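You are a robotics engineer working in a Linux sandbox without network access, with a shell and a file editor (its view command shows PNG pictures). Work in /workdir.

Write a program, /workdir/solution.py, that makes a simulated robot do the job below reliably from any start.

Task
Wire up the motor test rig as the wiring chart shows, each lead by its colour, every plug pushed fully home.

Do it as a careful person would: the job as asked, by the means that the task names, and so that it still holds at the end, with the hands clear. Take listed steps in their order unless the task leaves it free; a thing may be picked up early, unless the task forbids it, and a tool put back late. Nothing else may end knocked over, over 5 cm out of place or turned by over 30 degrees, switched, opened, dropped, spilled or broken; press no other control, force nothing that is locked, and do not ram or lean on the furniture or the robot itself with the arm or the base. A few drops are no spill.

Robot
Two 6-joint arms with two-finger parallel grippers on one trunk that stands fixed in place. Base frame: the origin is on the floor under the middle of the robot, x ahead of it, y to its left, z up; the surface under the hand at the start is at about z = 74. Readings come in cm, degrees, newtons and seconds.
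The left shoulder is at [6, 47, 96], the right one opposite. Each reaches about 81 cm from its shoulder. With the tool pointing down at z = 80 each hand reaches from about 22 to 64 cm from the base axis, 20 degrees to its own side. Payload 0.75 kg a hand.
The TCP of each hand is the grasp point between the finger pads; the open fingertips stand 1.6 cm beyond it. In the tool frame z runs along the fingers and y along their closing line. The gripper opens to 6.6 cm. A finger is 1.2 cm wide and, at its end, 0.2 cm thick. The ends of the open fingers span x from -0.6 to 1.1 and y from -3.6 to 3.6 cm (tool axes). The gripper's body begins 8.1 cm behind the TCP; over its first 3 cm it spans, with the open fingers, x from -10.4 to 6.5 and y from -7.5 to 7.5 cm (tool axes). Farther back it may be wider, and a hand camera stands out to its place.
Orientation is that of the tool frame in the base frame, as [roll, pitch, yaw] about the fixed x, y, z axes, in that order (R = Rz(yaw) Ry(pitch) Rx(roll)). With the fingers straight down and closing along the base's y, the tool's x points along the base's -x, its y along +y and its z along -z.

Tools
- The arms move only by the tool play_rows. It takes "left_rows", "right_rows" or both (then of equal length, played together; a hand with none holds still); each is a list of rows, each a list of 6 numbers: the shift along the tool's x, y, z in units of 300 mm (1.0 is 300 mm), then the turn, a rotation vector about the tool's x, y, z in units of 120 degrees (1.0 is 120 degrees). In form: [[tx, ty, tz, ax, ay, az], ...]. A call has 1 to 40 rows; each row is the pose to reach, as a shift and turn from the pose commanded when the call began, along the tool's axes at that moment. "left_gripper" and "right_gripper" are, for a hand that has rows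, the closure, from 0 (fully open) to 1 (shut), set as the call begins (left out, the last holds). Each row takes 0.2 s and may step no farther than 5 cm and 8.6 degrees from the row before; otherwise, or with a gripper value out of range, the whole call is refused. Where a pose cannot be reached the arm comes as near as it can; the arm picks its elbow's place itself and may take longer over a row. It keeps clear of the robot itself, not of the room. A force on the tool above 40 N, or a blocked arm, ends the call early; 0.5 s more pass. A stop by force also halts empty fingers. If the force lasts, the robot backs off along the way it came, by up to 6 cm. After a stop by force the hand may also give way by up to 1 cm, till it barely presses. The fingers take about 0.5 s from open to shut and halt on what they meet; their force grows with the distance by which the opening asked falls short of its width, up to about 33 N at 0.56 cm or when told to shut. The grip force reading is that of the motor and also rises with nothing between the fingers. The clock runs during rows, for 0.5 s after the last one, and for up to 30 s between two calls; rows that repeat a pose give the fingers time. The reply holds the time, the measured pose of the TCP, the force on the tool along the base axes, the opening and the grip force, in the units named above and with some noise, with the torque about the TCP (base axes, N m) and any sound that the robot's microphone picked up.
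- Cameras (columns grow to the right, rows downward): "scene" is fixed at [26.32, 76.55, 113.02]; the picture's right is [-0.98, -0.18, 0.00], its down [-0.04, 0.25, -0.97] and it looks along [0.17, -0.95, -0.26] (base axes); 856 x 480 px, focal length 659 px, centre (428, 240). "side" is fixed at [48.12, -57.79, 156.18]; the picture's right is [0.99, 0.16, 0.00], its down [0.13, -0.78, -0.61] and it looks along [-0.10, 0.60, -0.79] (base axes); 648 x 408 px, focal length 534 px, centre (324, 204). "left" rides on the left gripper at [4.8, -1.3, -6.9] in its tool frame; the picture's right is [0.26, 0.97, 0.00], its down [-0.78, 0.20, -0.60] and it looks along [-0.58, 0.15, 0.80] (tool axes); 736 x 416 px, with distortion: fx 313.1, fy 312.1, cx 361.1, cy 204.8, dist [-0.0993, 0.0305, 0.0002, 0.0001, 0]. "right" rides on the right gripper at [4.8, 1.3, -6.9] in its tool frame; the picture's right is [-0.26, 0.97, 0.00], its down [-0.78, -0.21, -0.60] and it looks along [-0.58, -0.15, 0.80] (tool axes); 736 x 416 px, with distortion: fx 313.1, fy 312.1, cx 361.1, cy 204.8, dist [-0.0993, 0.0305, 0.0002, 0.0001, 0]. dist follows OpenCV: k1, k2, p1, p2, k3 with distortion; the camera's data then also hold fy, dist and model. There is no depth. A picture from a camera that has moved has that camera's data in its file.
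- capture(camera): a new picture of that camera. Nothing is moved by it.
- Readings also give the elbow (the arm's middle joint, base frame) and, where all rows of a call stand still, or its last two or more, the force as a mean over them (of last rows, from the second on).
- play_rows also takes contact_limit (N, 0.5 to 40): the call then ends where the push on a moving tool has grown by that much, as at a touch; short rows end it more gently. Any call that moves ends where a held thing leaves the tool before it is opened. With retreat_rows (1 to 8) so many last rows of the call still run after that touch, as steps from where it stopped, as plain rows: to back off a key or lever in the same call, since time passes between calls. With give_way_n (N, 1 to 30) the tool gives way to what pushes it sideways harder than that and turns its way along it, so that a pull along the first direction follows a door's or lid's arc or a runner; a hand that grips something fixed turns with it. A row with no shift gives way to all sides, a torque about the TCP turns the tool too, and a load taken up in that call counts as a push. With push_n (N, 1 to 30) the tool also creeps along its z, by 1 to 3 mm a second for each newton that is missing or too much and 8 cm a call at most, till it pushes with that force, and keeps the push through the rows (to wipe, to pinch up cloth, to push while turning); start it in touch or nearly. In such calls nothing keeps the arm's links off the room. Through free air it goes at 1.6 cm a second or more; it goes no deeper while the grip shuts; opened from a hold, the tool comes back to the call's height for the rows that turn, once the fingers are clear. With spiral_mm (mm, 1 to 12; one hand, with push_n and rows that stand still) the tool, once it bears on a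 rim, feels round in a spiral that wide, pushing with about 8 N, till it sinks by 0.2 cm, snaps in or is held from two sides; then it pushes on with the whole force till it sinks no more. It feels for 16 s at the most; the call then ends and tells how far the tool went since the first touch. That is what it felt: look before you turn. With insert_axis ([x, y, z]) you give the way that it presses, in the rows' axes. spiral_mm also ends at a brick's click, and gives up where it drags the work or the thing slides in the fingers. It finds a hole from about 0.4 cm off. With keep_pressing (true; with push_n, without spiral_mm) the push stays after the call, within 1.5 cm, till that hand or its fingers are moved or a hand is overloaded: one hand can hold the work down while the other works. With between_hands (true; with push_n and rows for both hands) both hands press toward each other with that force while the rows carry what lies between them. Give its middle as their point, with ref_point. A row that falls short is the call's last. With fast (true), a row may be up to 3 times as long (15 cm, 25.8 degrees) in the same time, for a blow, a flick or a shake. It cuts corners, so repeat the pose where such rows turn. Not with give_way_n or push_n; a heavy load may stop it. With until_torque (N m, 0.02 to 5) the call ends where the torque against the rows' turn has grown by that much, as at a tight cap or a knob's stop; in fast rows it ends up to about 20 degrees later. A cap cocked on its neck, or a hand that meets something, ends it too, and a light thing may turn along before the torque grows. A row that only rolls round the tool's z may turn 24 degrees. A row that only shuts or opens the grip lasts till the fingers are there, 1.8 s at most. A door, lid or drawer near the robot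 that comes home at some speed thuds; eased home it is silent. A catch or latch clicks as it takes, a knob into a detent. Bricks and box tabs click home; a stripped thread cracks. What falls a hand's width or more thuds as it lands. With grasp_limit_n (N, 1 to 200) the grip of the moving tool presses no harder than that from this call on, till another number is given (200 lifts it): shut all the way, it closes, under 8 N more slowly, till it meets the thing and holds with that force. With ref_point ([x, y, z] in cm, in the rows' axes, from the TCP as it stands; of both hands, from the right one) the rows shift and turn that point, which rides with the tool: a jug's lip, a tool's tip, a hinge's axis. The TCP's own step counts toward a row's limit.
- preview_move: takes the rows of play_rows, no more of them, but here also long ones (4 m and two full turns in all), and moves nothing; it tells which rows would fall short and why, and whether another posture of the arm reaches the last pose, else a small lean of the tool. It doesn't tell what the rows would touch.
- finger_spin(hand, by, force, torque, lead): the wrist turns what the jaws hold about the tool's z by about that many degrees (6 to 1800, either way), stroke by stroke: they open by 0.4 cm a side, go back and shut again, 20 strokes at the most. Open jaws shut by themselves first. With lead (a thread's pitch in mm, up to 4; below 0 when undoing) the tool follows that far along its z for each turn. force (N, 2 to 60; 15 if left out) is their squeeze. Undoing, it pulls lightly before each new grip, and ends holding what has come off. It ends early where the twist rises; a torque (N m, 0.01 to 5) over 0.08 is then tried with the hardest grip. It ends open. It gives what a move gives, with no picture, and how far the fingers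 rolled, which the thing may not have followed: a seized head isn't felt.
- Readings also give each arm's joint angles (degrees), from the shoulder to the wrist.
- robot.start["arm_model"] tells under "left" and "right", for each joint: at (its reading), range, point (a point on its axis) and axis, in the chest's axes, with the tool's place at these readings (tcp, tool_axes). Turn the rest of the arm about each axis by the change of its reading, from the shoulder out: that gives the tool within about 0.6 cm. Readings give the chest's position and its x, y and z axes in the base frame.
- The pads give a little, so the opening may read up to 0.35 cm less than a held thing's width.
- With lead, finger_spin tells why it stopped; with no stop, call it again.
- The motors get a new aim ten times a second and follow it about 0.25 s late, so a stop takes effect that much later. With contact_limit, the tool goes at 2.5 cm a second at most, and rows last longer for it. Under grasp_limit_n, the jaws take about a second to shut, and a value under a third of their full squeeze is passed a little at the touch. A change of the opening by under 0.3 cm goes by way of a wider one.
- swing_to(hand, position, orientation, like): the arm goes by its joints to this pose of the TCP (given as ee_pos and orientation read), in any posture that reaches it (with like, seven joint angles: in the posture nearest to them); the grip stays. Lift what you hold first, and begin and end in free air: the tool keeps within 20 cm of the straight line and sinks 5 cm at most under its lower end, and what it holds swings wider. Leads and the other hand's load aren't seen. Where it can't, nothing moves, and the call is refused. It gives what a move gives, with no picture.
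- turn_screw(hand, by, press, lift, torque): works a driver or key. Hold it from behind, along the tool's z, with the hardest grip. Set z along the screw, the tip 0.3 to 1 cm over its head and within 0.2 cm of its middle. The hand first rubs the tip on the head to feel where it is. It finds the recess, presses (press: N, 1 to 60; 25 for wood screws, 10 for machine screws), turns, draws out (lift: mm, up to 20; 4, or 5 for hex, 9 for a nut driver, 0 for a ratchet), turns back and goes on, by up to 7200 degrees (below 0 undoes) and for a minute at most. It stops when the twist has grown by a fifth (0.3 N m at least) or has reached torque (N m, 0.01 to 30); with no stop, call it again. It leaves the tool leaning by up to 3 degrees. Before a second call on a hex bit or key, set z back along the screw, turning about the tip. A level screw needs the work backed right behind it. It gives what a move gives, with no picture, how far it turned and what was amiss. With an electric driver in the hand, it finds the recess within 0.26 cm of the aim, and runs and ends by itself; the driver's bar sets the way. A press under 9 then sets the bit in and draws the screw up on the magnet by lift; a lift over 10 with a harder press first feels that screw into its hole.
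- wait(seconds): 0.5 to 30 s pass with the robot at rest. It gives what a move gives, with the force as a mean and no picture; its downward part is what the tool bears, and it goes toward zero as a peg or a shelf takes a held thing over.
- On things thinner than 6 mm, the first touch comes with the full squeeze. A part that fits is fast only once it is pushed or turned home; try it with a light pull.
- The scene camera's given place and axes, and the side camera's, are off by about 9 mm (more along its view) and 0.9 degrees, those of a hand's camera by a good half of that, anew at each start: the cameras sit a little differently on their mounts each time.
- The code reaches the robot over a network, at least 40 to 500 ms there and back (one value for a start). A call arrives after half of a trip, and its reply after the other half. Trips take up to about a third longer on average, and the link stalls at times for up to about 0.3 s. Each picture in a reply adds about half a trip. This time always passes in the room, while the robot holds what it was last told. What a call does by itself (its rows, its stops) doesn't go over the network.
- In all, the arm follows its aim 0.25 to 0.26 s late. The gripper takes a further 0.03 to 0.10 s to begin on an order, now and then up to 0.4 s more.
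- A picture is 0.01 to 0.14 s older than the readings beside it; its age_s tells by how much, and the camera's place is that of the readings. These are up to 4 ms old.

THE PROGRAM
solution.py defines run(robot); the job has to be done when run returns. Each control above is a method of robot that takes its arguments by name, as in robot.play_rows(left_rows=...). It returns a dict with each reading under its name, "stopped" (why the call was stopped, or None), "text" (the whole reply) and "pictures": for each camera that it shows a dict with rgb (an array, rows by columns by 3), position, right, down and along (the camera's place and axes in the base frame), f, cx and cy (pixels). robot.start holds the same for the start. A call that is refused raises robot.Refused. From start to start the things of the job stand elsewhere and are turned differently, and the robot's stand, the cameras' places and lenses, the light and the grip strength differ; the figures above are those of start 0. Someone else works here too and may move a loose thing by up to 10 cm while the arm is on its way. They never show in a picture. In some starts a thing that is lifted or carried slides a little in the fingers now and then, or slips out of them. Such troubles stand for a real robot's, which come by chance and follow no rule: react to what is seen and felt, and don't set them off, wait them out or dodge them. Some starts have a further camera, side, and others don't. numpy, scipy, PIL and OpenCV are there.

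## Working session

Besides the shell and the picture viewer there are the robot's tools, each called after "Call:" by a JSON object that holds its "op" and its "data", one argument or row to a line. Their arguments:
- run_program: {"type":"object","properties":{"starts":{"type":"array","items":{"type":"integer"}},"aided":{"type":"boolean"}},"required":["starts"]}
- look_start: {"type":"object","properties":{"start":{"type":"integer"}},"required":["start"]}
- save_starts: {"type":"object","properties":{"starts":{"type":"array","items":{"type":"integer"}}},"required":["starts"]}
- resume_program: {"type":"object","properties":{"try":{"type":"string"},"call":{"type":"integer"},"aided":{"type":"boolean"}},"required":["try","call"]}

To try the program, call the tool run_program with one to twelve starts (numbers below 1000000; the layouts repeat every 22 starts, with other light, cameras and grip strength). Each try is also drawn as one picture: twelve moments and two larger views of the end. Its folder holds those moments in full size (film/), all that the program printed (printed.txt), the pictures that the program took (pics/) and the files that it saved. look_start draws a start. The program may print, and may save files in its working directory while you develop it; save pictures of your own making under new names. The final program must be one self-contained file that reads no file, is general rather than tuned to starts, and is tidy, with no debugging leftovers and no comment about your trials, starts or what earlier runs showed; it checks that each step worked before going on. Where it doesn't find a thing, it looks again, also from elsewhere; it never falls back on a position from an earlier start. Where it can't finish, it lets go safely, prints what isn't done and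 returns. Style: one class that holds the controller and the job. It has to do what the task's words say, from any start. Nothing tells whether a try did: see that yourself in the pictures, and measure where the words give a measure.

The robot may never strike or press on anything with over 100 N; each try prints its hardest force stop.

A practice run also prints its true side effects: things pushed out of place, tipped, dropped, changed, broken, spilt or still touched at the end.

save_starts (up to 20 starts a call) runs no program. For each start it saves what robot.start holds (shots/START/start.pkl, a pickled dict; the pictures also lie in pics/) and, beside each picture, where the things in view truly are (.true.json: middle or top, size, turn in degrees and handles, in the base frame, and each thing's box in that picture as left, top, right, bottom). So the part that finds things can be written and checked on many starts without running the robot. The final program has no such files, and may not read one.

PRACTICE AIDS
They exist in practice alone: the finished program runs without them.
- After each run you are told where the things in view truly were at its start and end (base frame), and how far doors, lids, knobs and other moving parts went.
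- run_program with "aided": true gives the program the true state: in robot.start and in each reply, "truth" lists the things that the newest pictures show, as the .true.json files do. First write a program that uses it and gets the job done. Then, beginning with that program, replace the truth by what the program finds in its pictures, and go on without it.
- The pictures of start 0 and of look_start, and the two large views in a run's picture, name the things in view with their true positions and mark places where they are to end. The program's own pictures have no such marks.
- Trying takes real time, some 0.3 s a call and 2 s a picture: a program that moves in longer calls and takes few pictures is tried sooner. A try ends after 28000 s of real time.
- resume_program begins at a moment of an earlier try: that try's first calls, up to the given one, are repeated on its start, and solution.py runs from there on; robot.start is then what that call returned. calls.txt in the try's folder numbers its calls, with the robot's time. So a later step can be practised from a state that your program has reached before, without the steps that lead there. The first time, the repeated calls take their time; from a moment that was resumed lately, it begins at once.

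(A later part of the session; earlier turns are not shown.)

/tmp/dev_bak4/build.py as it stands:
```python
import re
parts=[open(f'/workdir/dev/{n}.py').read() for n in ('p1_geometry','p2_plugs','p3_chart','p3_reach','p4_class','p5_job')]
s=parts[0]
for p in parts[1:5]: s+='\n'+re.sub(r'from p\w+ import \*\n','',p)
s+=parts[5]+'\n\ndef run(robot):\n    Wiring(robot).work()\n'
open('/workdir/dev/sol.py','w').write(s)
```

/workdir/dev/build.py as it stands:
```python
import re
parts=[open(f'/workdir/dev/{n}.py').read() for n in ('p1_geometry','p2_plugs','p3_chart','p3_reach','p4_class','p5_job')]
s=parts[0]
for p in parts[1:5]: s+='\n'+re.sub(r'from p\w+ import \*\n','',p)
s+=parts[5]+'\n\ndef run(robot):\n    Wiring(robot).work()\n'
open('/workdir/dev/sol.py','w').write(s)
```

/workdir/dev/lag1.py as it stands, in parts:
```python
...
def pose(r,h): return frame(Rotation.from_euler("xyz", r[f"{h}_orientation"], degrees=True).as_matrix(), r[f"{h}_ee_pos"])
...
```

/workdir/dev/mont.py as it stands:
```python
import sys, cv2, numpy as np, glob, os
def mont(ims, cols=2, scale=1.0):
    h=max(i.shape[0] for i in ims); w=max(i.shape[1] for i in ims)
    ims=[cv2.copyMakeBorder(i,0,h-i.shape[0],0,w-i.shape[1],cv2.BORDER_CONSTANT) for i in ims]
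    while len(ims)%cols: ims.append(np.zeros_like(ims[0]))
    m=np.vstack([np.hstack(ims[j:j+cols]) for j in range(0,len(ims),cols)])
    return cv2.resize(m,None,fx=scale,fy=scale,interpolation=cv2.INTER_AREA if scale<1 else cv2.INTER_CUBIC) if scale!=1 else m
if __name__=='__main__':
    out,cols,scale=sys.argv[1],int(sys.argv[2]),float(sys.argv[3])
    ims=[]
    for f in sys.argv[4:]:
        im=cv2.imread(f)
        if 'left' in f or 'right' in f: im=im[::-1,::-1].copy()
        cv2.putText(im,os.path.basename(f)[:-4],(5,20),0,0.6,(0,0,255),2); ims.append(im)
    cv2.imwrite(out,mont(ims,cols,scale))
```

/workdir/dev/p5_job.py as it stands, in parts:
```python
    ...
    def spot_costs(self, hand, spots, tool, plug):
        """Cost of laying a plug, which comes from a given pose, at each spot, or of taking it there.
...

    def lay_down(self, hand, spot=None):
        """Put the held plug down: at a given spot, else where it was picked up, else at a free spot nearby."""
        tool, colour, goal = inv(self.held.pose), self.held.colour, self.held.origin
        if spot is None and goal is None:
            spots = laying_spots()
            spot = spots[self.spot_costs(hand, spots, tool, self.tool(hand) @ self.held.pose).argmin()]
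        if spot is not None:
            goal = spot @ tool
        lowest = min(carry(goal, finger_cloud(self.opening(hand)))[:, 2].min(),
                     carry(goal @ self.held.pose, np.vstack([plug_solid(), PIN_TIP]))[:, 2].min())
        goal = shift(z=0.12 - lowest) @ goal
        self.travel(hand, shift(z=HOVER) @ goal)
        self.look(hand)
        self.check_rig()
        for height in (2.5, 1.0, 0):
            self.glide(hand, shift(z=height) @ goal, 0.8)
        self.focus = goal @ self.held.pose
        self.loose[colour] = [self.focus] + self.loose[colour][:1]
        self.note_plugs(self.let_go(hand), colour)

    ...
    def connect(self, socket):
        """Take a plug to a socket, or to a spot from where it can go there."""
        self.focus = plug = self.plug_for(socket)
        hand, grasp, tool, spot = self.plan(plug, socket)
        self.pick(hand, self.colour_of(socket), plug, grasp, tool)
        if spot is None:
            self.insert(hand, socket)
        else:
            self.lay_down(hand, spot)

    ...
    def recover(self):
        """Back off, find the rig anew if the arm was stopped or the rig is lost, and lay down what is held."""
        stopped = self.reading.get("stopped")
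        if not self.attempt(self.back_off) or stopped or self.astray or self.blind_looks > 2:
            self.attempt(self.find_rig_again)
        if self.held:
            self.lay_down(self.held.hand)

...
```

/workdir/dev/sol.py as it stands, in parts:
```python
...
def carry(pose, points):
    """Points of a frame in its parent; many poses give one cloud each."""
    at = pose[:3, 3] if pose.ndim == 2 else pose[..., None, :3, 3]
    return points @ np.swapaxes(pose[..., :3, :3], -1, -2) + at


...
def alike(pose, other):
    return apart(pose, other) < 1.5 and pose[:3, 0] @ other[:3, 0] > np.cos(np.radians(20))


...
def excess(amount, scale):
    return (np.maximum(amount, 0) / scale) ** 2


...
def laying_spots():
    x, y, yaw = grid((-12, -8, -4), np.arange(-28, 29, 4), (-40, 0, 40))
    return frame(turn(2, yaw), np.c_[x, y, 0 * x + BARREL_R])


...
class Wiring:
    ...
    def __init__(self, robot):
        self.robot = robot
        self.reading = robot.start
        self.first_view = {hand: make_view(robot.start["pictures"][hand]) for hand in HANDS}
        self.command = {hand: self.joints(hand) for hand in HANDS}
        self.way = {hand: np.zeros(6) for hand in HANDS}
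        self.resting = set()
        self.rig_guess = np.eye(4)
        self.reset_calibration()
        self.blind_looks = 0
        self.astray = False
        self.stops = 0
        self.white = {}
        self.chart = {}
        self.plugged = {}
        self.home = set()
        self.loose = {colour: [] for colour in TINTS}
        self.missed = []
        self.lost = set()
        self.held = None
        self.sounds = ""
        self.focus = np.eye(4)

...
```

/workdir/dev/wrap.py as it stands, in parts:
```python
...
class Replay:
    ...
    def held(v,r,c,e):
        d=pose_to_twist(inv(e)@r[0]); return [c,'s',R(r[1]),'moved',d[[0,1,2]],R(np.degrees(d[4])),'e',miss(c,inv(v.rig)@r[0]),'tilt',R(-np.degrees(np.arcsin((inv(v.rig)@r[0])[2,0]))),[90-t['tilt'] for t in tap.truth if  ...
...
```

```bash
cd /workdir; sed -n 217,262p runs/027_start2004/debug.txt | cut -c1-170; python3 dev/show.py 027_start2004 174 180 188 203 214 236; ls v/a.jpg
```

```text
[158] SETBACK connect RuntimeError('stopped in row 21 (left hand): the force on the tool passed its limit at 40 N (the readings are from after the stop); the commanded po
[158]  UNSETTLE 4.0
[160]    rig_guesses [array([41.83, -4.86])] true [42.6  -7.43]
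[160]  look right 0 0.39 at [-12.71 -31.08  28.99] res [ 0. -0. -0.] [ 0.  0. -0.]
[163]    rig_guesses [array([ 40.27, -14.44])] true [42.6  -7.43]
[163]  look right 548 0.89 at [-16.14 -10.69  29.09] res [ 0.03 -0.03  0.01] [ 0.24  0.02 -0.23]
[164]   via [array([-4.2, 27.8,  9. ])]
[165]  travel left [-4.19 27.82  7.01] err [ 0.14  0.3  -0.24] q [ -51.  -53.   95.   33.   53. -115.]
[166]  look left 40 0.89 at [-4.37 28.21  6.65] res [-0.04 -0.06 -0.  ] [ 0.1  -0.05 -0.06]
[167]  glide [-4.19 27.82  4.51] err [ 0.03 -0.02  0.33]
[168]  glide [-4.19 27.82  3.01] err [0.59 0.19 0.43]
[169]  glide [-4.19 27.82  2.01] err [0.88 0.31 0.82]
[170]  fingers 2.24 0.7
[171]  glide [-6.06 26.42  6.12] err [-0.47 -0.29 -0.3 ]
[172]  look left 38 0.97 at [-6.6  26.06  5.83] res [-0.05 -0.02  0.02] [-0.   -0.02 -0.03]
[172]    find_plugs black [-4.99 24.29] 158/0 s0.59 e[-0.86  0.15 -0.71]
[172]   via [array([-6.6, 26.1,  9. ])]
[173]  travel left [-13.64  25.91  17.65] err [-0.27  0.08  0.12] q [-54. -76. 101.   5.  60. -59.]
[174]  look left 199 0.99 at [-13.83  25.98  17.76] res [ 0.01  0.02 -0.02] [-0.01  0.11 -0.05]
[174]    find_plugs black [-8.23  6.18] -90/-0 s1.00 e[-0.12  0.05 -0.01] [-4.83 24.77] -35/0 s0.64 e[ 0.18  0.16 -0.71]
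[174] PLAN supply - left from [-4.83 24.77] -35 pitch 27 skew,roll [ 5. 10.] spot None
[174]   via [array([-8.2, 25.6,  9. ])]
[175]  travel left [-8.17 25.64  6.12] err [ 0.13 -0.03 -0.44] q [-54. -61. 114.  52.  24. -71.]
[176]  look left 107 0.96 at [-8.15 25.54  5.65] res [ 0.    0.09 -0.  ] [-0.04  0.03 -0.2 ]
[176]    find_plugs black [-4.03 24.14] -28/0 s0.57 e[ 1.02 -0.42 -0.71] [-8.17 20.25] -88/0 s0.52 e[-3.55 -4.58 -0.71]
[176] SETBACK connect RuntimeError('the plug is not where it was')
[176]   via [array([-8.1, 25.5,  9. ])]
[177]  travel left [-13.64  25.91  17.65] err [-0.38 -0.19  0.51] q [-54. -77. 101.   4.  60. -59.]
[178]  look left 206 0.99 at [-13.96  25.76  18.17] res [ 0.01  0.02 -0.02] [-0.01  0.06 -0.02]
[178]    find_plugs black [-8.22  6.14] -90/-0 s1.00 e[-0.12  0.01 -0.01] [-4.85 24.77] -35/0 s0.63 e[ 0.16  0.15 -0.71]
[178] PLAN supply - left from [-4.85 24.77] -35 pitch 27 skew,roll [ 5. 10.] spot None
[178]   via [array([-8.2, 25.6,  9. ])]
[179]  travel left [-8.19 25.61  6.12] err [-0.04  0.21 -0.5 ] q [-55. -61. 114.  51.  25. -71.]
[180]  look left 107 0.96 at [-8.3  25.79  5.62] res [-0.    0.06  0.  ] [-0.04  0.02 -0.15]
[180]    find_plugs black [-5.15 24.69] -40/-16 s0.59 e[-0.18  0.05 -0.2 ] [-8.2  20.46] -88/0 s0.52 e[-3.58 -4.37 -0.71]
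[180]    room_beside [0.85 2.25]
[181]  glide [-6.91 24.75  4.63] err [ 0.16 -0.04  0.14]
[182]  glide [-6.25 24.62  3.4 ] err [-0.01 -0.06 -0.04]
[183]  look left 80 0.96 at [-6.26 24.56  3.38] res [0.   0.05 0.01] [-0.03  0.06 -0.16]
[184]  glide [-6.34 24.8   2.57] err [ 0.09  0.34 -0.23]
[185]  glide [-5.83 24.58  2.  ] err [ 0.12 -0.1   0.06]
[186]  fingers 1.03 33.2
[187]  glide [-5.64 24.46  7.05] err [-0.2  -0.01  0.4 ]
[188]  look left 137 0.93 at [-5.85 24.52  7.44] res [-0.01  0.01  0.01] [ 0.03 -0.05 -0.17]
[188]    find_held black s 0.43 moved [-0.    0.01  0.09] -1.61 e [-0.2   0.22 -0.06] tilt -18.05 [-21]
[188]   via [array([-5.9, 24.5,  9. ])]
v/a.jpg
```

View /workdir/v/a.jpg

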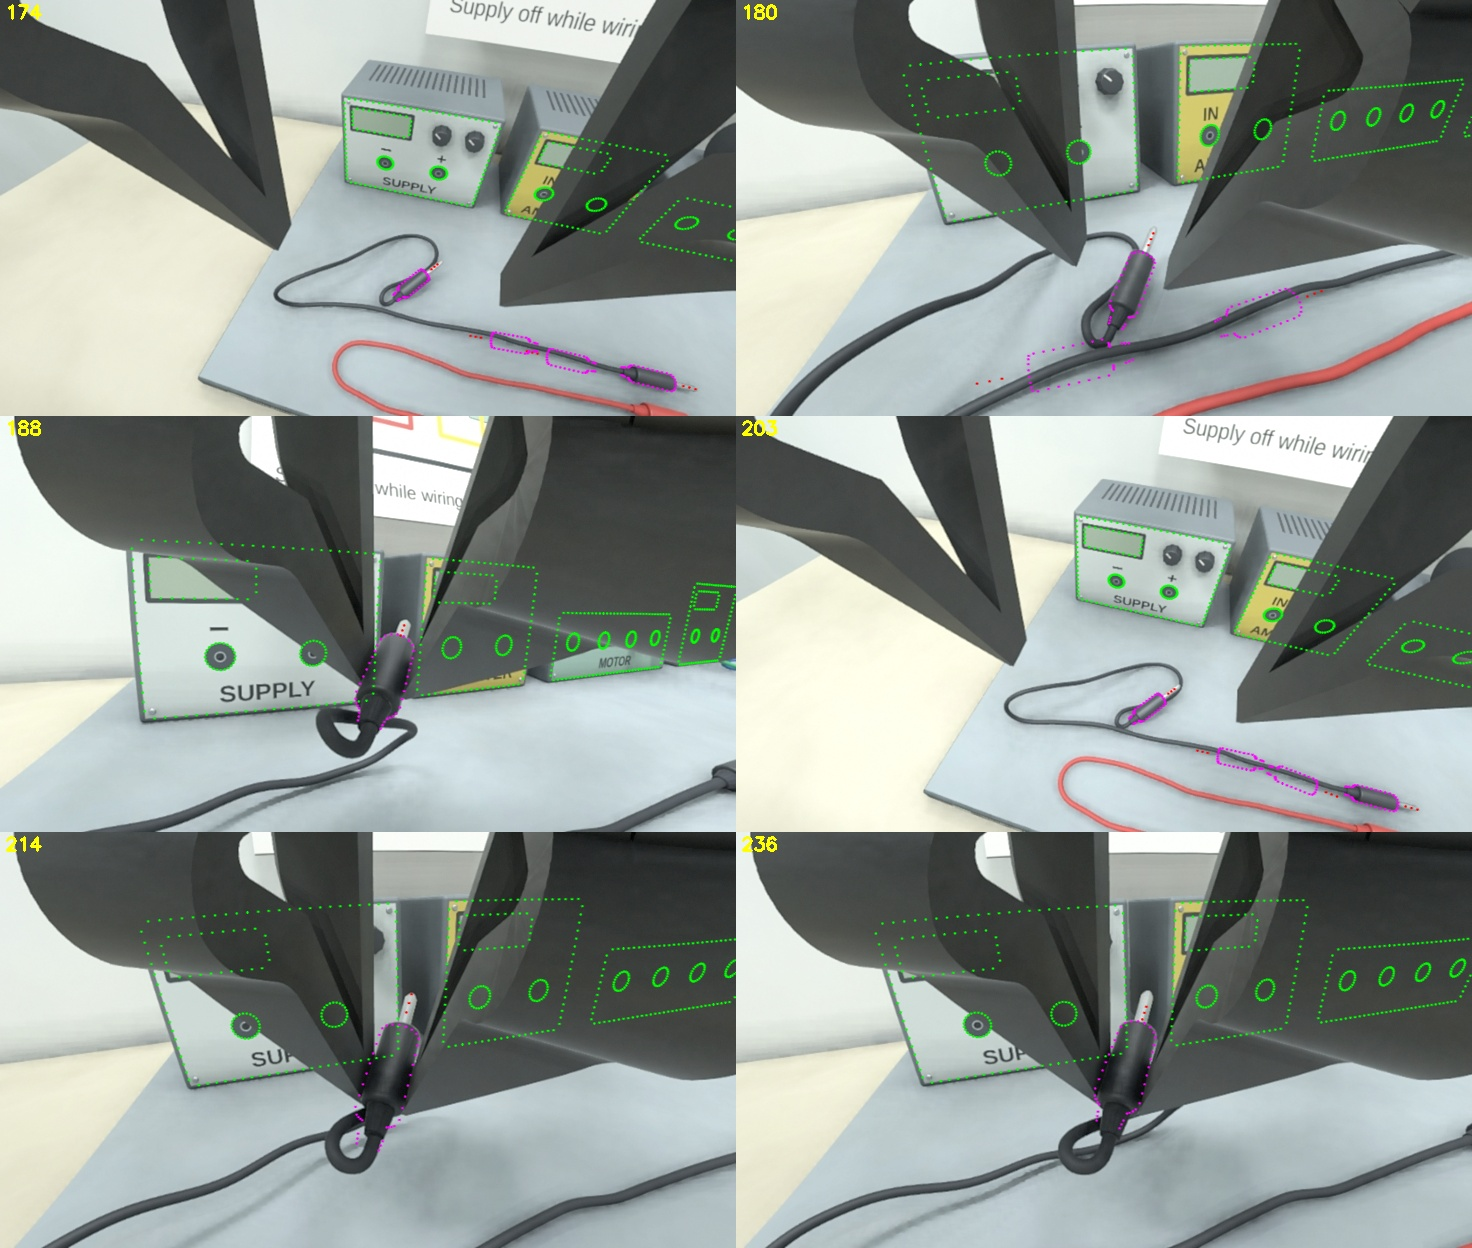

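```bash
cd /workdir; python3 - <<'E'
p='dev/p5_job.py'; s=open(p).read()
old=s[s.index('    def lay_down(self, hand, spot=None):'):s.index('        lowest = min(carry(goal')]
new='''    def way_back(self, hand):
        """Tool pose for putting the held plug down again.

        That is where it was taken, unless it would not lie flat there or has been put back there before.
        """
        origin, tool, spots = self.held.origin, inv(self.held.pose), laying_spots()
        plug = (self.tool(hand) if origin is None else origin) @ self.held.pose
        costs = self.spot_costs(hand, spots, tool, plug) + excess(6 - norm(spots[:, :3, 3] - plug[:3, 3], axis=1), 1)
        unfit = abs(plug[2, 0]) > 0.1 or any(alike(pose, plug) for pose in self.put_back)
        if origin is None or unfit and np.isfinite(costs.min()):
            return spots[costs.argmin()] @ tool
        self.put_back.append(plug)
        return origin

    def lay_down(self, hand, goal):
        """Lay the held plug on the board, with the tool about at that pose."""
        colour = self.held.colour
'''
s=s.replace(old,new)
s=s.replace('self.lay_down(hand, spot)','self.lay_down(hand, spot @ inv(self.held.pose))')
s=s.replace('self.lay_down(self.held.hand)','self.lay_down(self.held.hand, self.way_back(self.held.hand))')
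open(p,'w').write(s)
p='dev/p4_class.py'; s=open(p).read()
s=s.replace('''        self.missed = []
''','''        self.missed = []
        self.put_back = []
''')
open(p,'w').write(s)
E
python3 dev/build.py; awk 'length>120' dev/sol.py; grep -n "def way_back" -A34 dev/sol.py; sed -n 1,420p dev/sol.py
```

```text
1310:    def way_back(self, hand):
1311-        """Tool pose for putting the held plug down again.
1312-
1313-        That is where it was taken, unless it would not lie flat there or has been put back there before.
1314-        """
1315-        origin, tool, spots = self.held.origin, inv(self.held.pose), laying_spots()
1316-        plug = (self.tool(hand) if origin is None else origin) @ self.held.pose
1317-        costs = self.spot_costs(hand, spots, tool, plug) + excess(6 - norm(spots[:, :3, 3] - plug[:3, 3], axis=1), 1)
1318-        unfit = abs(plug[2, 0]) > 0.1 or any(alike(pose, plug) for pose in self.put_back)
1319-        if origin is None or unfit and np.isfinite(costs.min()):
1320-            return spots[costs.argmin()] @ tool
1321-        self.put_back.append(plug)
1322-        return origin
1323-
1324-    def lay_down(self, hand, goal):
1325-        """Lay the held plug on the board, with the tool about at that pose."""
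1326-        colour = self.held.colour
1327-        lowest = min(carry(goal, finger_cloud(self.opening(hand)))[:, 2].min(),
1328-                     carry(goal @ self.held.pose, np.vstack([plug_solid(), PIN_TIP]))[:, 2].min())
1329-        goal = shift(z=0.12 - lowest) @ goal
1330-        self.travel(hand, shift(z=HOVER) @ goal)
1331-        self.look(hand)
1332-        self.check_rig()
1333-        for height in (2.5, 1.0, 0):
1334-            self.glide(hand, shift(z=height) @ goal, 0.8)
1335-        self.focus = goal @ self.held.pose
1336-        self.loose[colour] = [self.focus] + self.loose[colour][:1]
1337-        self.note_plugs(self.let_go(hand), colour)
1338-
1339-    def let_go(self, hand):
1340-        """Open the fingers, draw back along them and look."""
1341-        self.held = None
1342-        self.set_fingers(hand, RELEASE_OPENING)
1343-        self.glide(hand, self.tool(hand) @ shift(z=-HOVER), 0.9)
1344-        return self.look(hand)
"""Wire up the motor test rig as its wiring chart shows.

Lengths are in cm and joint angles in degrees. The rig frame has its origin in the middle of the
board's top, x toward the instruments, y to the left and z up. A plug's frame has its origin in
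the middle of the barrel and x along the pin.
"""
from itertools import product
from types import SimpleNamespace

import cv2
import numpy as np
from numpy.linalg import inv, norm
from scipy.optimize import linear_sum_assignment
from scipy.spatial.transform import Rotation

# The rig's dimensions.
FACE_X, SOCKET_Z, SOCKET_R = 6.5, 3.9, 0.84
SOCKETS = {"supply -": 30.1, "supply +": 24.5, "ammeter IN": 13.9, "ammeter OUT": 8.7,
           "motor +": 0.0, "motor -": -4.8, "motor S+": -9.6, "motor S-": -14.4,
           "voltmeter +": -23.6, "voltmeter -": -28.8}
FACES = [(27.3, 7.11, 10.5, True), (11.3, 5.36, 10.5, True),  # middle, half width, top, display
         (-7.2, 9.62, 6.7, False), (-26.2, 5.36, 10.5, True)]
BOARD_FRONT, BOARD_SIDE, BOARD_HEIGHT = -16.5, 37.7, 1.4

# The plug's dimensions, along its x axis.
BARREL_R, BARREL_HALF, FRONT_BEVEL, REAR_BEVEL = 0.585, 1.34, 0.03, 0.18
SLEEVE_END, SLEEVE_R, PIN_END, TIP_R = -2.14, (0.26, 0.39), 3.11, 0.185
PIN_TIP = np.array([PIN_END, 0, 0])

# The robot's dimensions.
HANDS = ("left", "right")
SIDE = {"left": 1, "right": -1}
SHOULDER = {"left": np.array([6.0, 47.0, 96.0]), "right": np.array([6.0, -47.0, 96.0])}
UPPER_ARM, FOREARM, HAND_LENGTH = 30.594, 30.0, 20.0
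FULL_OPENING = 6.6
FINGER_END = np.array([[-0.10, 0, 1.42], [0.88, 0, 1.42], [0.88, 0.18, 1.42], [-0.10, 0.18, 1.42]])
FINGER_ROOT = np.array([[-1.5, 0.38, -2.5], [1.67, 0.38, -2.5], [1.67, 1.91, -2.5], [-1.5, 1.91, -2.5]])


# ---------------------------------------------------------------------------------- geometry

def turn(axis, degrees):
    """Rotation about the x (0), y (1) or z (2) axis; the angle may be an array."""
    angle = np.radians(degrees)
    i, j = (axis + 1) % 3, (axis + 2) % 3
    rot = np.zeros(np.shape(angle) + (3, 3))
    rot[..., axis, axis] = 1
    rot[..., i, i] = rot[..., j, j] = np.cos(angle)
    rot[..., j, i], rot[..., i, j] = np.sin(angle), -np.sin(angle)
    return rot


def frame(rot=np.eye(3), at=(0, 0, 0)):
    pose = np.zeros(np.broadcast_shapes(np.shape(rot)[:-2], np.shape(at)[:-1]) + (4, 4))
    pose[..., :3, :3], pose[..., :3, 3], pose[..., 3, 3] = rot, at, 1
    return pose


def shift(x=0.0, y=0.0, z=0.0):
    return frame(at=(x, y, z))


def carry(pose, points):
    """Points of a frame in its parent; many poses give one cloud each."""
    at = pose[:3, 3] if pose.ndim == 2 else pose[..., None, :3, 3]
    return points @ np.swapaxes(pose[..., :3, :3], -1, -2) + at


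def unit(vectors):
    return vectors / (norm(vectors, axis=-1, keepdims=True) + 1e-12)


def twist_to_pose(twist):
    return frame(Rotation.from_rotvec(twist[..., 3:]).as_matrix(), twist[..., :3])


def pose_to_twist(pose):
    return np.r_[pose[:3, 3], Rotation.from_matrix(pose[:3, :3]).as_rotvec()]


def adjoint(pose):
    """Matrix that takes a twist from the axes of the pose to those of its parent."""
    rot, at = pose[:3, :3], pose[:3, 3]
    return np.block([[rot, np.cross(at, rot.T).T], [np.zeros((3, 3)), rot]])


def spread(cm, degrees):
    """Covariance of a twist with these standard deviations."""
    return np.diag(np.r_[np.ones(3) * cm, np.radians(np.ones(3) * degrees)] ** 2)


def tool_rotation(yaw, pitch, roll=0.0):
    """Fingers down, tipped forward by pitch, rolled about the heading, heading at yaw."""
    return turn(2, yaw) @ turn(0, roll) @ turn(1, -np.asarray(pitch)) @ np.diag([-1.0, 1.0, -1.0])


def links(hand, joints):
    """Frames of the upper arm, the forearm, the rolled forearm and the hand.

    The joints are the arm's heading, the upper arm's dip, the elbow's bend and the wrist's three.
    """
    heading, dip, bend, roll, pitch, spin = np.moveaxis(joints, -1, 0)
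    upper = frame(turn(2, heading) @ turn(1, dip), SHOULDER[hand])
    fore = upper @ frame(turn(1, bend), (UPPER_ARM, 0, 0))
    rolled = fore @ frame(turn(0, roll), (FOREARM, 0, 0))
    return upper, fore, rolled, rolled @ frame(turn(1, pitch) @ turn(0, spin))


def forward(hand, joints):
    """Tool poses in the base frame for one or many sets of joints."""
    return links(hand, joints)[-1] @ frame(turn(1, 90), (HAND_LENGTH, 0, 0))


def joint_twists(hand, joints):
    """The twist, in the base frame, that a degree of each joint gives."""
    upper, fore, rolled, wrist = links(hand, joints)
    axes = np.array([(0, 0, 1), upper[:3, 1], upper[:3, 1], fore[:3, 0], rolled[:3, 1], wrist[:3, 0]])
    pivots = np.array([link[:3, 3] for link in (upper, upper, fore, wrist, wrist, wrist)])
    return np.radians(np.c_[np.cross(pivots, axes), axes].T)


def inverse(hand, pose):
    """Joints for one or many tool poses; beyond its reach the arm comes out straight."""
    wrist = pose[..., :3, 3] - HAND_LENGTH * pose[..., :3, 2] - SHOULDER[hand]
    x, y, z = np.moveaxis(wrist, -1, 0)
    cosine = (x * x + y * y + z * z - UPPER_ARM ** 2 - FOREARM ** 2) / (2 * UPPER_ARM * FOREARM)
    bend = np.arccos(np.clip(cosine, -1, 1))
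    dip = -np.arctan2(z, np.hypot(x, y)) - np.arctan2(FOREARM * np.sin(bend),
                                                      UPPER_ARM + FOREARM * np.cos(bend))
    heading = np.arctan2(y, x)
    fore = turn(2, np.degrees(heading)) @ turn(1, np.degrees(dip + bend))
    rest = np.swapaxes(fore, -1, -2) @ pose[..., :3, :3] @ turn(1, -90)
    return np.degrees(np.stack([heading, dip, bend, np.arctan2(rest[..., 1, 0], -rest[..., 2, 0]),
                                np.arccos(np.clip(rest[..., 0, 0], -1, 1)),
                                np.arctan2(rest[..., 0, 1], rest[..., 0, 2])], -1))


def nominal_mount(hand):
    """Pose of a hand's camera in the tool frame, as built."""
    side = SIDE[hand]
    rot = [[0.2559 * side, -0.7758, -0.5768], [0.9667, 0.2053 * side, 0.1528 * side], [0, -0.5967, 0.8025]]
    return frame(Rotation.from_matrix(rot).as_matrix(), (4.775, -1.265 * side, -6.975))


# ------------------------------------------------------------------------------ shape models
# An outline is an array of samples: a point, the edge's direction, and the way to its light side.

def straight_edge(start, end, light, count):
    start, end = np.array(start, float), np.array(end, float)
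    return [(start + (end - start) * t, unit(end - start), light)
            for t in (np.arange(count) + 0.5) / count]


def rig_outline():
    samples = []

    def rectangle(left, right, bottom, top, inward):
        across, up = round((left - right) / 0.6), round((top - bottom) / 0.6)
        for y, sign in ((left, -inward), (right, inward)):
            samples.extend(straight_edge((FACE_X, y, bottom + 0.2), (FACE_X, y, top - 0.2), (0, sign, 0), up))
        for z, sign in ((bottom, inward), (top, -inward)):
            samples.extend(straight_edge((FACE_X, left - 0.2, z), (FACE_X, right + 0.2, z), (0, 0, sign), across))

    for middle, half, top, has_display in FACES:
        rectangle(middle + half, middle - half, SOCKET_Z - 3.64, top, 1)
        if has_display:
            rectangle(middle + half - 0.79, middle + half - 6.42, SOCKET_Z + 3.47, SOCKET_Z + 5.71, 1)
    for y, angle in product(SOCKETS.values(), np.arange(24) * np.pi / 12):
        out = np.array([0, np.cos(angle), np.sin(angle)])
        samples.append(((FACE_X, y, SOCKET_Z) + SOCKET_R * out, (0, -out[2], out[1]), out))
    return np.array(samples, float)


def finger_points(points, opening, side):
    """Points of one finger, given with y outward from its tip, in the tool frame."""
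    return (np.asarray(points) + (0, opening / 2, 0)) * (1, side, 1)


def finger_outline(hand, opening):
    samples = []
    for side in (1, -1):
        end, root = finger_points(FINGER_END, opening, side), finger_points(FINGER_ROOT, opening, side)
        far = side == SIDE[hand]
        samples += straight_edge(end[2], root[2], (1, side, 0), 18)[2:-2]
        if far or opening > 2.8:
            samples += straight_edge(end[0], root[0], (-1, 0, 0), 24)[2:-2]
        if far or opening > 5:
            samples += straight_edge(end[0], end[1], (0, 0, 1), 10)[1:-1]
    return np.array(samples, float)


def finger_solids(opening):
    """Point clouds whose convex hulls cover the fingers: a wedge and a knuckle for each."""
    wedge = FINGER_END + (FINGER_ROOT - FINGER_END) * np.linspace(0, 1.35, 8)[:, None, None]
    angle, out = np.meshgrid(np.linspace(0, 2 * np.pi, 48), np.linspace(0, 1, 6))
    z = -4.99 + 1.53 * np.sin(angle)
    knuckle = np.stack([0.09 + 2.6 * np.cos(angle), 0.6 + 2.2 * out - 0.095 * (1 - out) * (z + 4), z], -1)
    return [finger_points(solid.reshape(-1, 3), opening, side) for side in (1, -1) for solid in (wedge, knuckle)]


def plug_outline(poses):
    """Silhouettes of plugs, each in its own frame, for one or many poses in a camera.

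    The samples come part by part: each side of the barrel and of the sleeve, then the rims.
    """
    eye = inv(poses)[..., None, :3, 3]
    along = np.array([1.0, 0, 0])
    toward = unit(eye * (0, 1, 1))
    across = np.cross(along, toward)
    flank = np.r_[np.linspace(-1.15, 1.2, 8), -1.8, -1.92, -2.04][:, None]
    radius = np.where(flank < -BARREL_HALF, np.interp(flank, (SLEEVE_END, -BARREL_HALF), SLEEVE_R), BARREL_R)
    parts = []
    for sign in (1, -1):
        points = flank * along + sign * radius * across
        parts.append((points, points * 0 + along, points * 0 + sign * across))
    for sign, bevel, angles in ((1, FRONT_BEVEL, np.linspace(20, 160, 8)),
                                (-1, REAR_BEVEL, (18, 28, 38, 46, 134, 142, 152, 162))):
        end, arc = sign * (BARREL_HALF - bevel), np.radians(angles)[:, None]
        radial = np.cos(arc) * across - np.sin(arc) * toward * np.sign(sign * (eye[..., :1] - end))
        points, tangent = end * along + (BARREL_R - bevel) * radial, np.cross(along, radial)
        outward = unit(np.cross(tangent, points - eye))
        outward *= sign * np.sign(outward[..., :1])
        parts.append((points + bevel * outward, tangent, outward))
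    return np.concatenate([np.stack(part, -2) for part in parts], -3)


def pin_outline(pose):
    """Silhouette of a plug's pin, whose tip is taken as a ball, for a pose in a camera."""
    middle = np.array([PIN_END - TIP_R - 0.04, 0, 0])
    sight = unit(inv(pose)[:3, 3] - middle)
    across = unit(np.cross((1, 0, 0), sight))
    arc = np.radians(np.linspace(10, 170, 7))[:, None]
    outward = np.cos(arc) * across + np.sin(arc) * np.cross(sight, across)
    return np.stack([middle + TIP_R * outward, np.cross(sight, outward), outward], 1)


def plug_solid(rear=SLEEVE_END):
    """Point cloud whose convex hull covers a plug."""
    angle = np.arange(12) * np.pi / 6
    rings = [(rear, SLEEVE_R[0]), (-BARREL_HALF, BARREL_R), (BARREL_HALF, BARREL_R)]
    return np.vstack([np.c_[angle * 0 + x, r * np.cos(angle), r * np.sin(angle)] for x, r in rings])


# ----------------------------------------------------------------------------------- pictures

def make_view(picture):
    colour = cv2.GaussianBlur(picture["rgb"].astype("f4"), (0, 0), 0.6)
    grey = colour.mean(2)
    return SimpleNamespace(
        colour=colour, grey=grey, signal=grey, ceiling=0.25, hidden=np.zeros(colour.shape[:2], "u1"),
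        size=np.array(colour.shape[1::-1]), centre=np.array([picture["cx"], picture["cy"]]),
        focal=np.array([picture["f"], picture.get("fy", picture["f"])]),
        distortion=np.array(picture.get("dist", np.zeros(5)), float))


def altered(view, **changes):
    return SimpleNamespace(**{**vars(view), **changes})


def project(view, points):
    """Pixels of points that are given in the camera's frame."""
    flat = points[..., :2] / np.maximum(points[..., 2:], 0.3)
    r2 = (flat * flat).sum(-1, keepdims=True)
    flat = flat * (1 + view.distortion[0] * r2 + view.distortion[1] * r2 * r2)
    return np.clip(flat * view.focal + view.centre, -3000, 3000)


def sight_line(view, pixel):
    """Direction, in the camera's frame, in which a pixel looks."""
    distorted = flat = (np.asarray(pixel) - view.centre) / view.focal
    for _ in range(8):
        r2 = flat @ flat
        flat = distorted / (1 + view.distortion[0] * r2 + view.distortion[1] * r2 * r2)
    return unit(np.r_[flat, 1])


def sample(image, pixels, outside=0, method=cv2.INTER_LINEAR):
    grid = pixels.reshape(len(pixels), -1, 2).astype("f4")
    values = cv2.remap(image, grid[..., 0], grid[..., 1], method, borderValue=outside)
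    return values.reshape(pixels.shape[:-1] + image.shape[2:])


def visible(view, pixels):
    inside = ((pixels > 1) & (pixels < view.size - 2)).all(-1)
    return inside & (sample(view.hidden, pixels, 1, cv2.INTER_NEAREST) == 0)


def cover(view, solids, margin):
    """Mask of the convex solids, which are point clouds in the camera's frame."""
    mask = np.zeros_like(view.hidden)
    for points in solids:
        points = points[points[:, 2] > 0.3]
        if len(points) > 2:
            cv2.fillConvexPoly(mask, cv2.convexHull((project(view, points) * 16).astype("i4")), 1, shift=4)
    return cv2.dilate(mask, cv2.getStructuringElement(cv2.MORPH_ELLIPSE, (2 * margin + 1,) * 2))


def project_outline(view, pose, outline):
    """Pixels and normals of an outline at a pose in the camera, and which samples are usable."""
    points = carry(pose, outline[:, 0])
    pixels = project(view, points)
    along, light = (project(view, points + 0.02 * outline[:, k] @ pose[:3, :3].T) - pixels for k in (1, 2))
    normals = unit(along)[:, ::-1] * (-1, 1)
    width = (light * normals).sum(1) / 0.02
    usable = (points[:, 2] > 2) & (norm(points[:, :2], axis=1) < 1.8 * points[:, 2]) & (np.abs(width) > 2.5)
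    return pixels, normals * np.sign(width)[:, None], usable


def edge_slopes(view, pose, points, normals):
    """How far each edge sample moves along its normal with a twist of the object."""
    placed = carry(pose, points)
    steps = project(view, placed[:, None] + 0.01 * pose[:3, :3].T) - project(view, placed)[:, None]
    slopes = (steps * normals[:, None]).sum(2) / 0.01
    return np.c_[slopes, np.cross(points, slopes)]


def find_edges(view, pixels, normals, reach):
    """Distance along each normal to the best edge within reach, and whether there is one."""
    steps = np.arange(-reach - 2, reach + 2.01, 0.5)
    sideways = normals[:, None, None, ::-1] * (-1, 1) * np.array([-1.2, 0, 1.2])[:, None]
    grid = pixels[:, None, None] + normals[:, None, None] * steps[:, None, None] + sideways
    grey = sample(view.grey, grid).mean(2)
    slope = np.gradient(sample(view.signal, grid).mean(2), axis=1)
    slope = norm(slope, axis=2) if slope.ndim == 3 else slope
    free = visible(view, grid).all(2)
    inner, contrast = slope[:, 4:-4], 2 * slope[:, 4:-4] / (grey[:, 4:-4] + 20)
    peak = (inner >= slope[:, 3:-5]) & (inner > slope[:, 5:-3]) & (contrast > 0.03)
    peak &= free[:, 2:-6] & free[:, 4:-4] & free[:, 6:-2]
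    score = peak * np.minimum(contrast, view.ceiling) * np.exp(-0.5 * (steps[4:-4] / reach) ** 2)
    best = score.argmax(1) + 4
    before, top, after = (slope[np.arange(len(best)), best + k] for k in (-1, 0, 1))
    fraction = 0.25 * (before - after) / np.minimum(before - 2 * top + after, -1e-6)
    return steps[best] + fraction, score.max(1) > 0


def no_fit(pose):
    return SimpleNamespace(pose=pose, information=np.zeros((6, 6)), seen=0, matched=0, share=0.0)


def fit_outline(view, outline, prior, covariance, reaches, start=None):
    """Pose of an object in the camera that lays its outline on the picture's edges.

    The outline may be a function of the pose. Twists are taken in the object's own axes.
    """
    pose, stiffness = prior if start is None else start, inv(covariance)
    for reach in reaches:
        samples = outline(pose) if callable(outline) else outline
        pixels, normals, usable = project_outline(view, pose, samples)
        seen = np.flatnonzero(usable & visible(view, pixels))
        if len(seen) < 4:
            return no_fit(prior)
        errors, found = find_edges(view, pixels[seen], normals[seen], reach)
        used, errors = seen[found], errors[found]
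        slopes = edge_slopes(view, pose, samples[used, 0], normals[used])
        pull, step, scale = stiffness @ pose_to_twist(inv(pose) @ prior), np.zeros(6), reach / 4
        for _ in range(6):
            weights = (1 + ((errors - slopes @ step) / scale) ** 2) ** -2 / (1.5 * scale) ** 2
            information = slopes.T @ (slopes * weights[:, None])
            step = np.linalg.solve(stiffness + information, pull + slopes.T @ (weights * errors))
        pose = pose @ twist_to_pose(step)
    matched = int((np.abs(errors - slopes @ step) < 0.8).sum())
    return SimpleNamespace(pose=pose, information=information, seen=len(seen), matched=matched,
                           share=matched / len(seen))


def slide_outline(view, outline, poses, reach):
    """Slide the outline over the picture from each pose; the best places, as poses, first."""
    reach = int(reach)
    slopes = [np.clip(cv2.Sobel(np.log(view.grey + 20), -1, k, 1 - k) / 8, -0.15, 0.15) for k in (1, 0)]
    slopes = [np.pad(cv2.GaussianBlur(s * (view.hidden == 0), (0, 0), 1.5), 2 * reach) for s in slopes]
    places = []
    for pose in poses:
        pixels, normals, usable = project_outline(view, pose, outline)
        usable &= ((pixels > 1 - reach) & (pixels < view.size + reach - 1)).all(1)
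        if not usable.any():
            continue
        score = np.zeros((2 * reach + 1,) * 2, "f4")
        for (x, y), (nx, ny) in zip(np.round(pixels[usable]).astype(int) + reach, normals[usable].astype("f4")):
            window = np.s_[y:y + 2 * reach + 1, x:x + 2 * reach + 1]
            score += nx * slopes[0][window] + ny * slopes[1][window]
        y, x = np.unravel_index(score.argmax(), score.shape)
        middle = np.clip(pixels[usable].mean(0), 0.2 * view.size, 0.8 * view.size)
        swing = np.cross(sight_line(view, middle), sight_line(view, middle + (x - reach, y - reach)))
        places.append((score.max(), twist_to_pose(np.r_[0, 0, 0, swing]) @ pose))
    return [pose for _, pose in sorted(places, key=lambda place: -place[0])]


def search_outline(view, outline, prior, doubt):
    """Fit an outline near where it is expected, searching as widely as the doubt asks."""
    pixels, normals, usable = project_outline(view, prior, outline)
    usable &= visible(view, pixels)
    if usable.sum() < 8:
        return no_fit(prior)
    slopes = edge_slopes(view, prior, outline[usable, 0], normals[usable])
    sigma = np.sqrt(np.percentile((slopes @ doubt * slopes).sum(1), 80))
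    starts, reaches = [prior], (6, 4, 3, 2, 2)
    if sigma > 2.5:
        count = int(min(4 * sigma, 10000 / usable.sum(), 100))
        draws = np.random.default_rng(0).multivariate_normal(np.zeros(6), 2 * doubt, count)
        slid = slide_outline(view, outline, [prior, *(prior @ twist_to_pose(draws))], min(3 * sigma + 4, 60))
        starts += slid[:3 + count // 8]
        reaches = (10, 8) + reaches
    return max((fit_outline(view, outline, prior, doubt, reaches, start) for start in starts),
               key=lambda fit: fit.matched)


RIG_OUTLINE = rig_outline()


# Colours of the leads against the board's grey.
TINTS = {"black": (0.35, 0.35, 0.35), "red": (1.27, 0.45, 0.42), "yellow": (1.48, 1.2, 0.36),
         "green": (0.4, 0.96, 0.55), "blue": (0.4, 0.64, 1.14)}


def in_sight(view, points):
    """Pixels of points in the camera's frame, and which of them the picture shows."""
    pixels = project(view, points)
    ahead = (points[..., 2] > 2) & (norm(points[..., :2], axis=-1) < 1.8 * points[..., 2])
    return pixels, ahead & visible(view, pixels)
```

```bash
cd /workdir; python3 dev/build.py; cp dev/sol.py solution.py; cp dev/sol.py /tmp/solution_v2.py; python3 -c "import solution; print('ok')"; grep -n "import\|open(\|pickle\|truth" solution.py; tail -8 solution.py; python3 -m pyflakes solution.py 2>&1 | head
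```

```text
ok
7:from itertools import product
8:from types import SimpleNamespace
10:import cv2
11:import numpy as np
12:from numpy.linalg import inv, norm
13:from scipy.optimize import linear_sum_assignment
14:from scipy.spatial.transform import Rotation
                    break
            any(self.attempt(self.withdraw) for _ in range(3))
        undone = [socket for socket in SOCKETS if socket not in self.home]
        print(f"Not done: no plug is home in {', '.join(undone)}." if undone else "All ten plugs are home.")


def run(robot):
    Wiring(robot).work()
python3.13: No module named pyflakes
```

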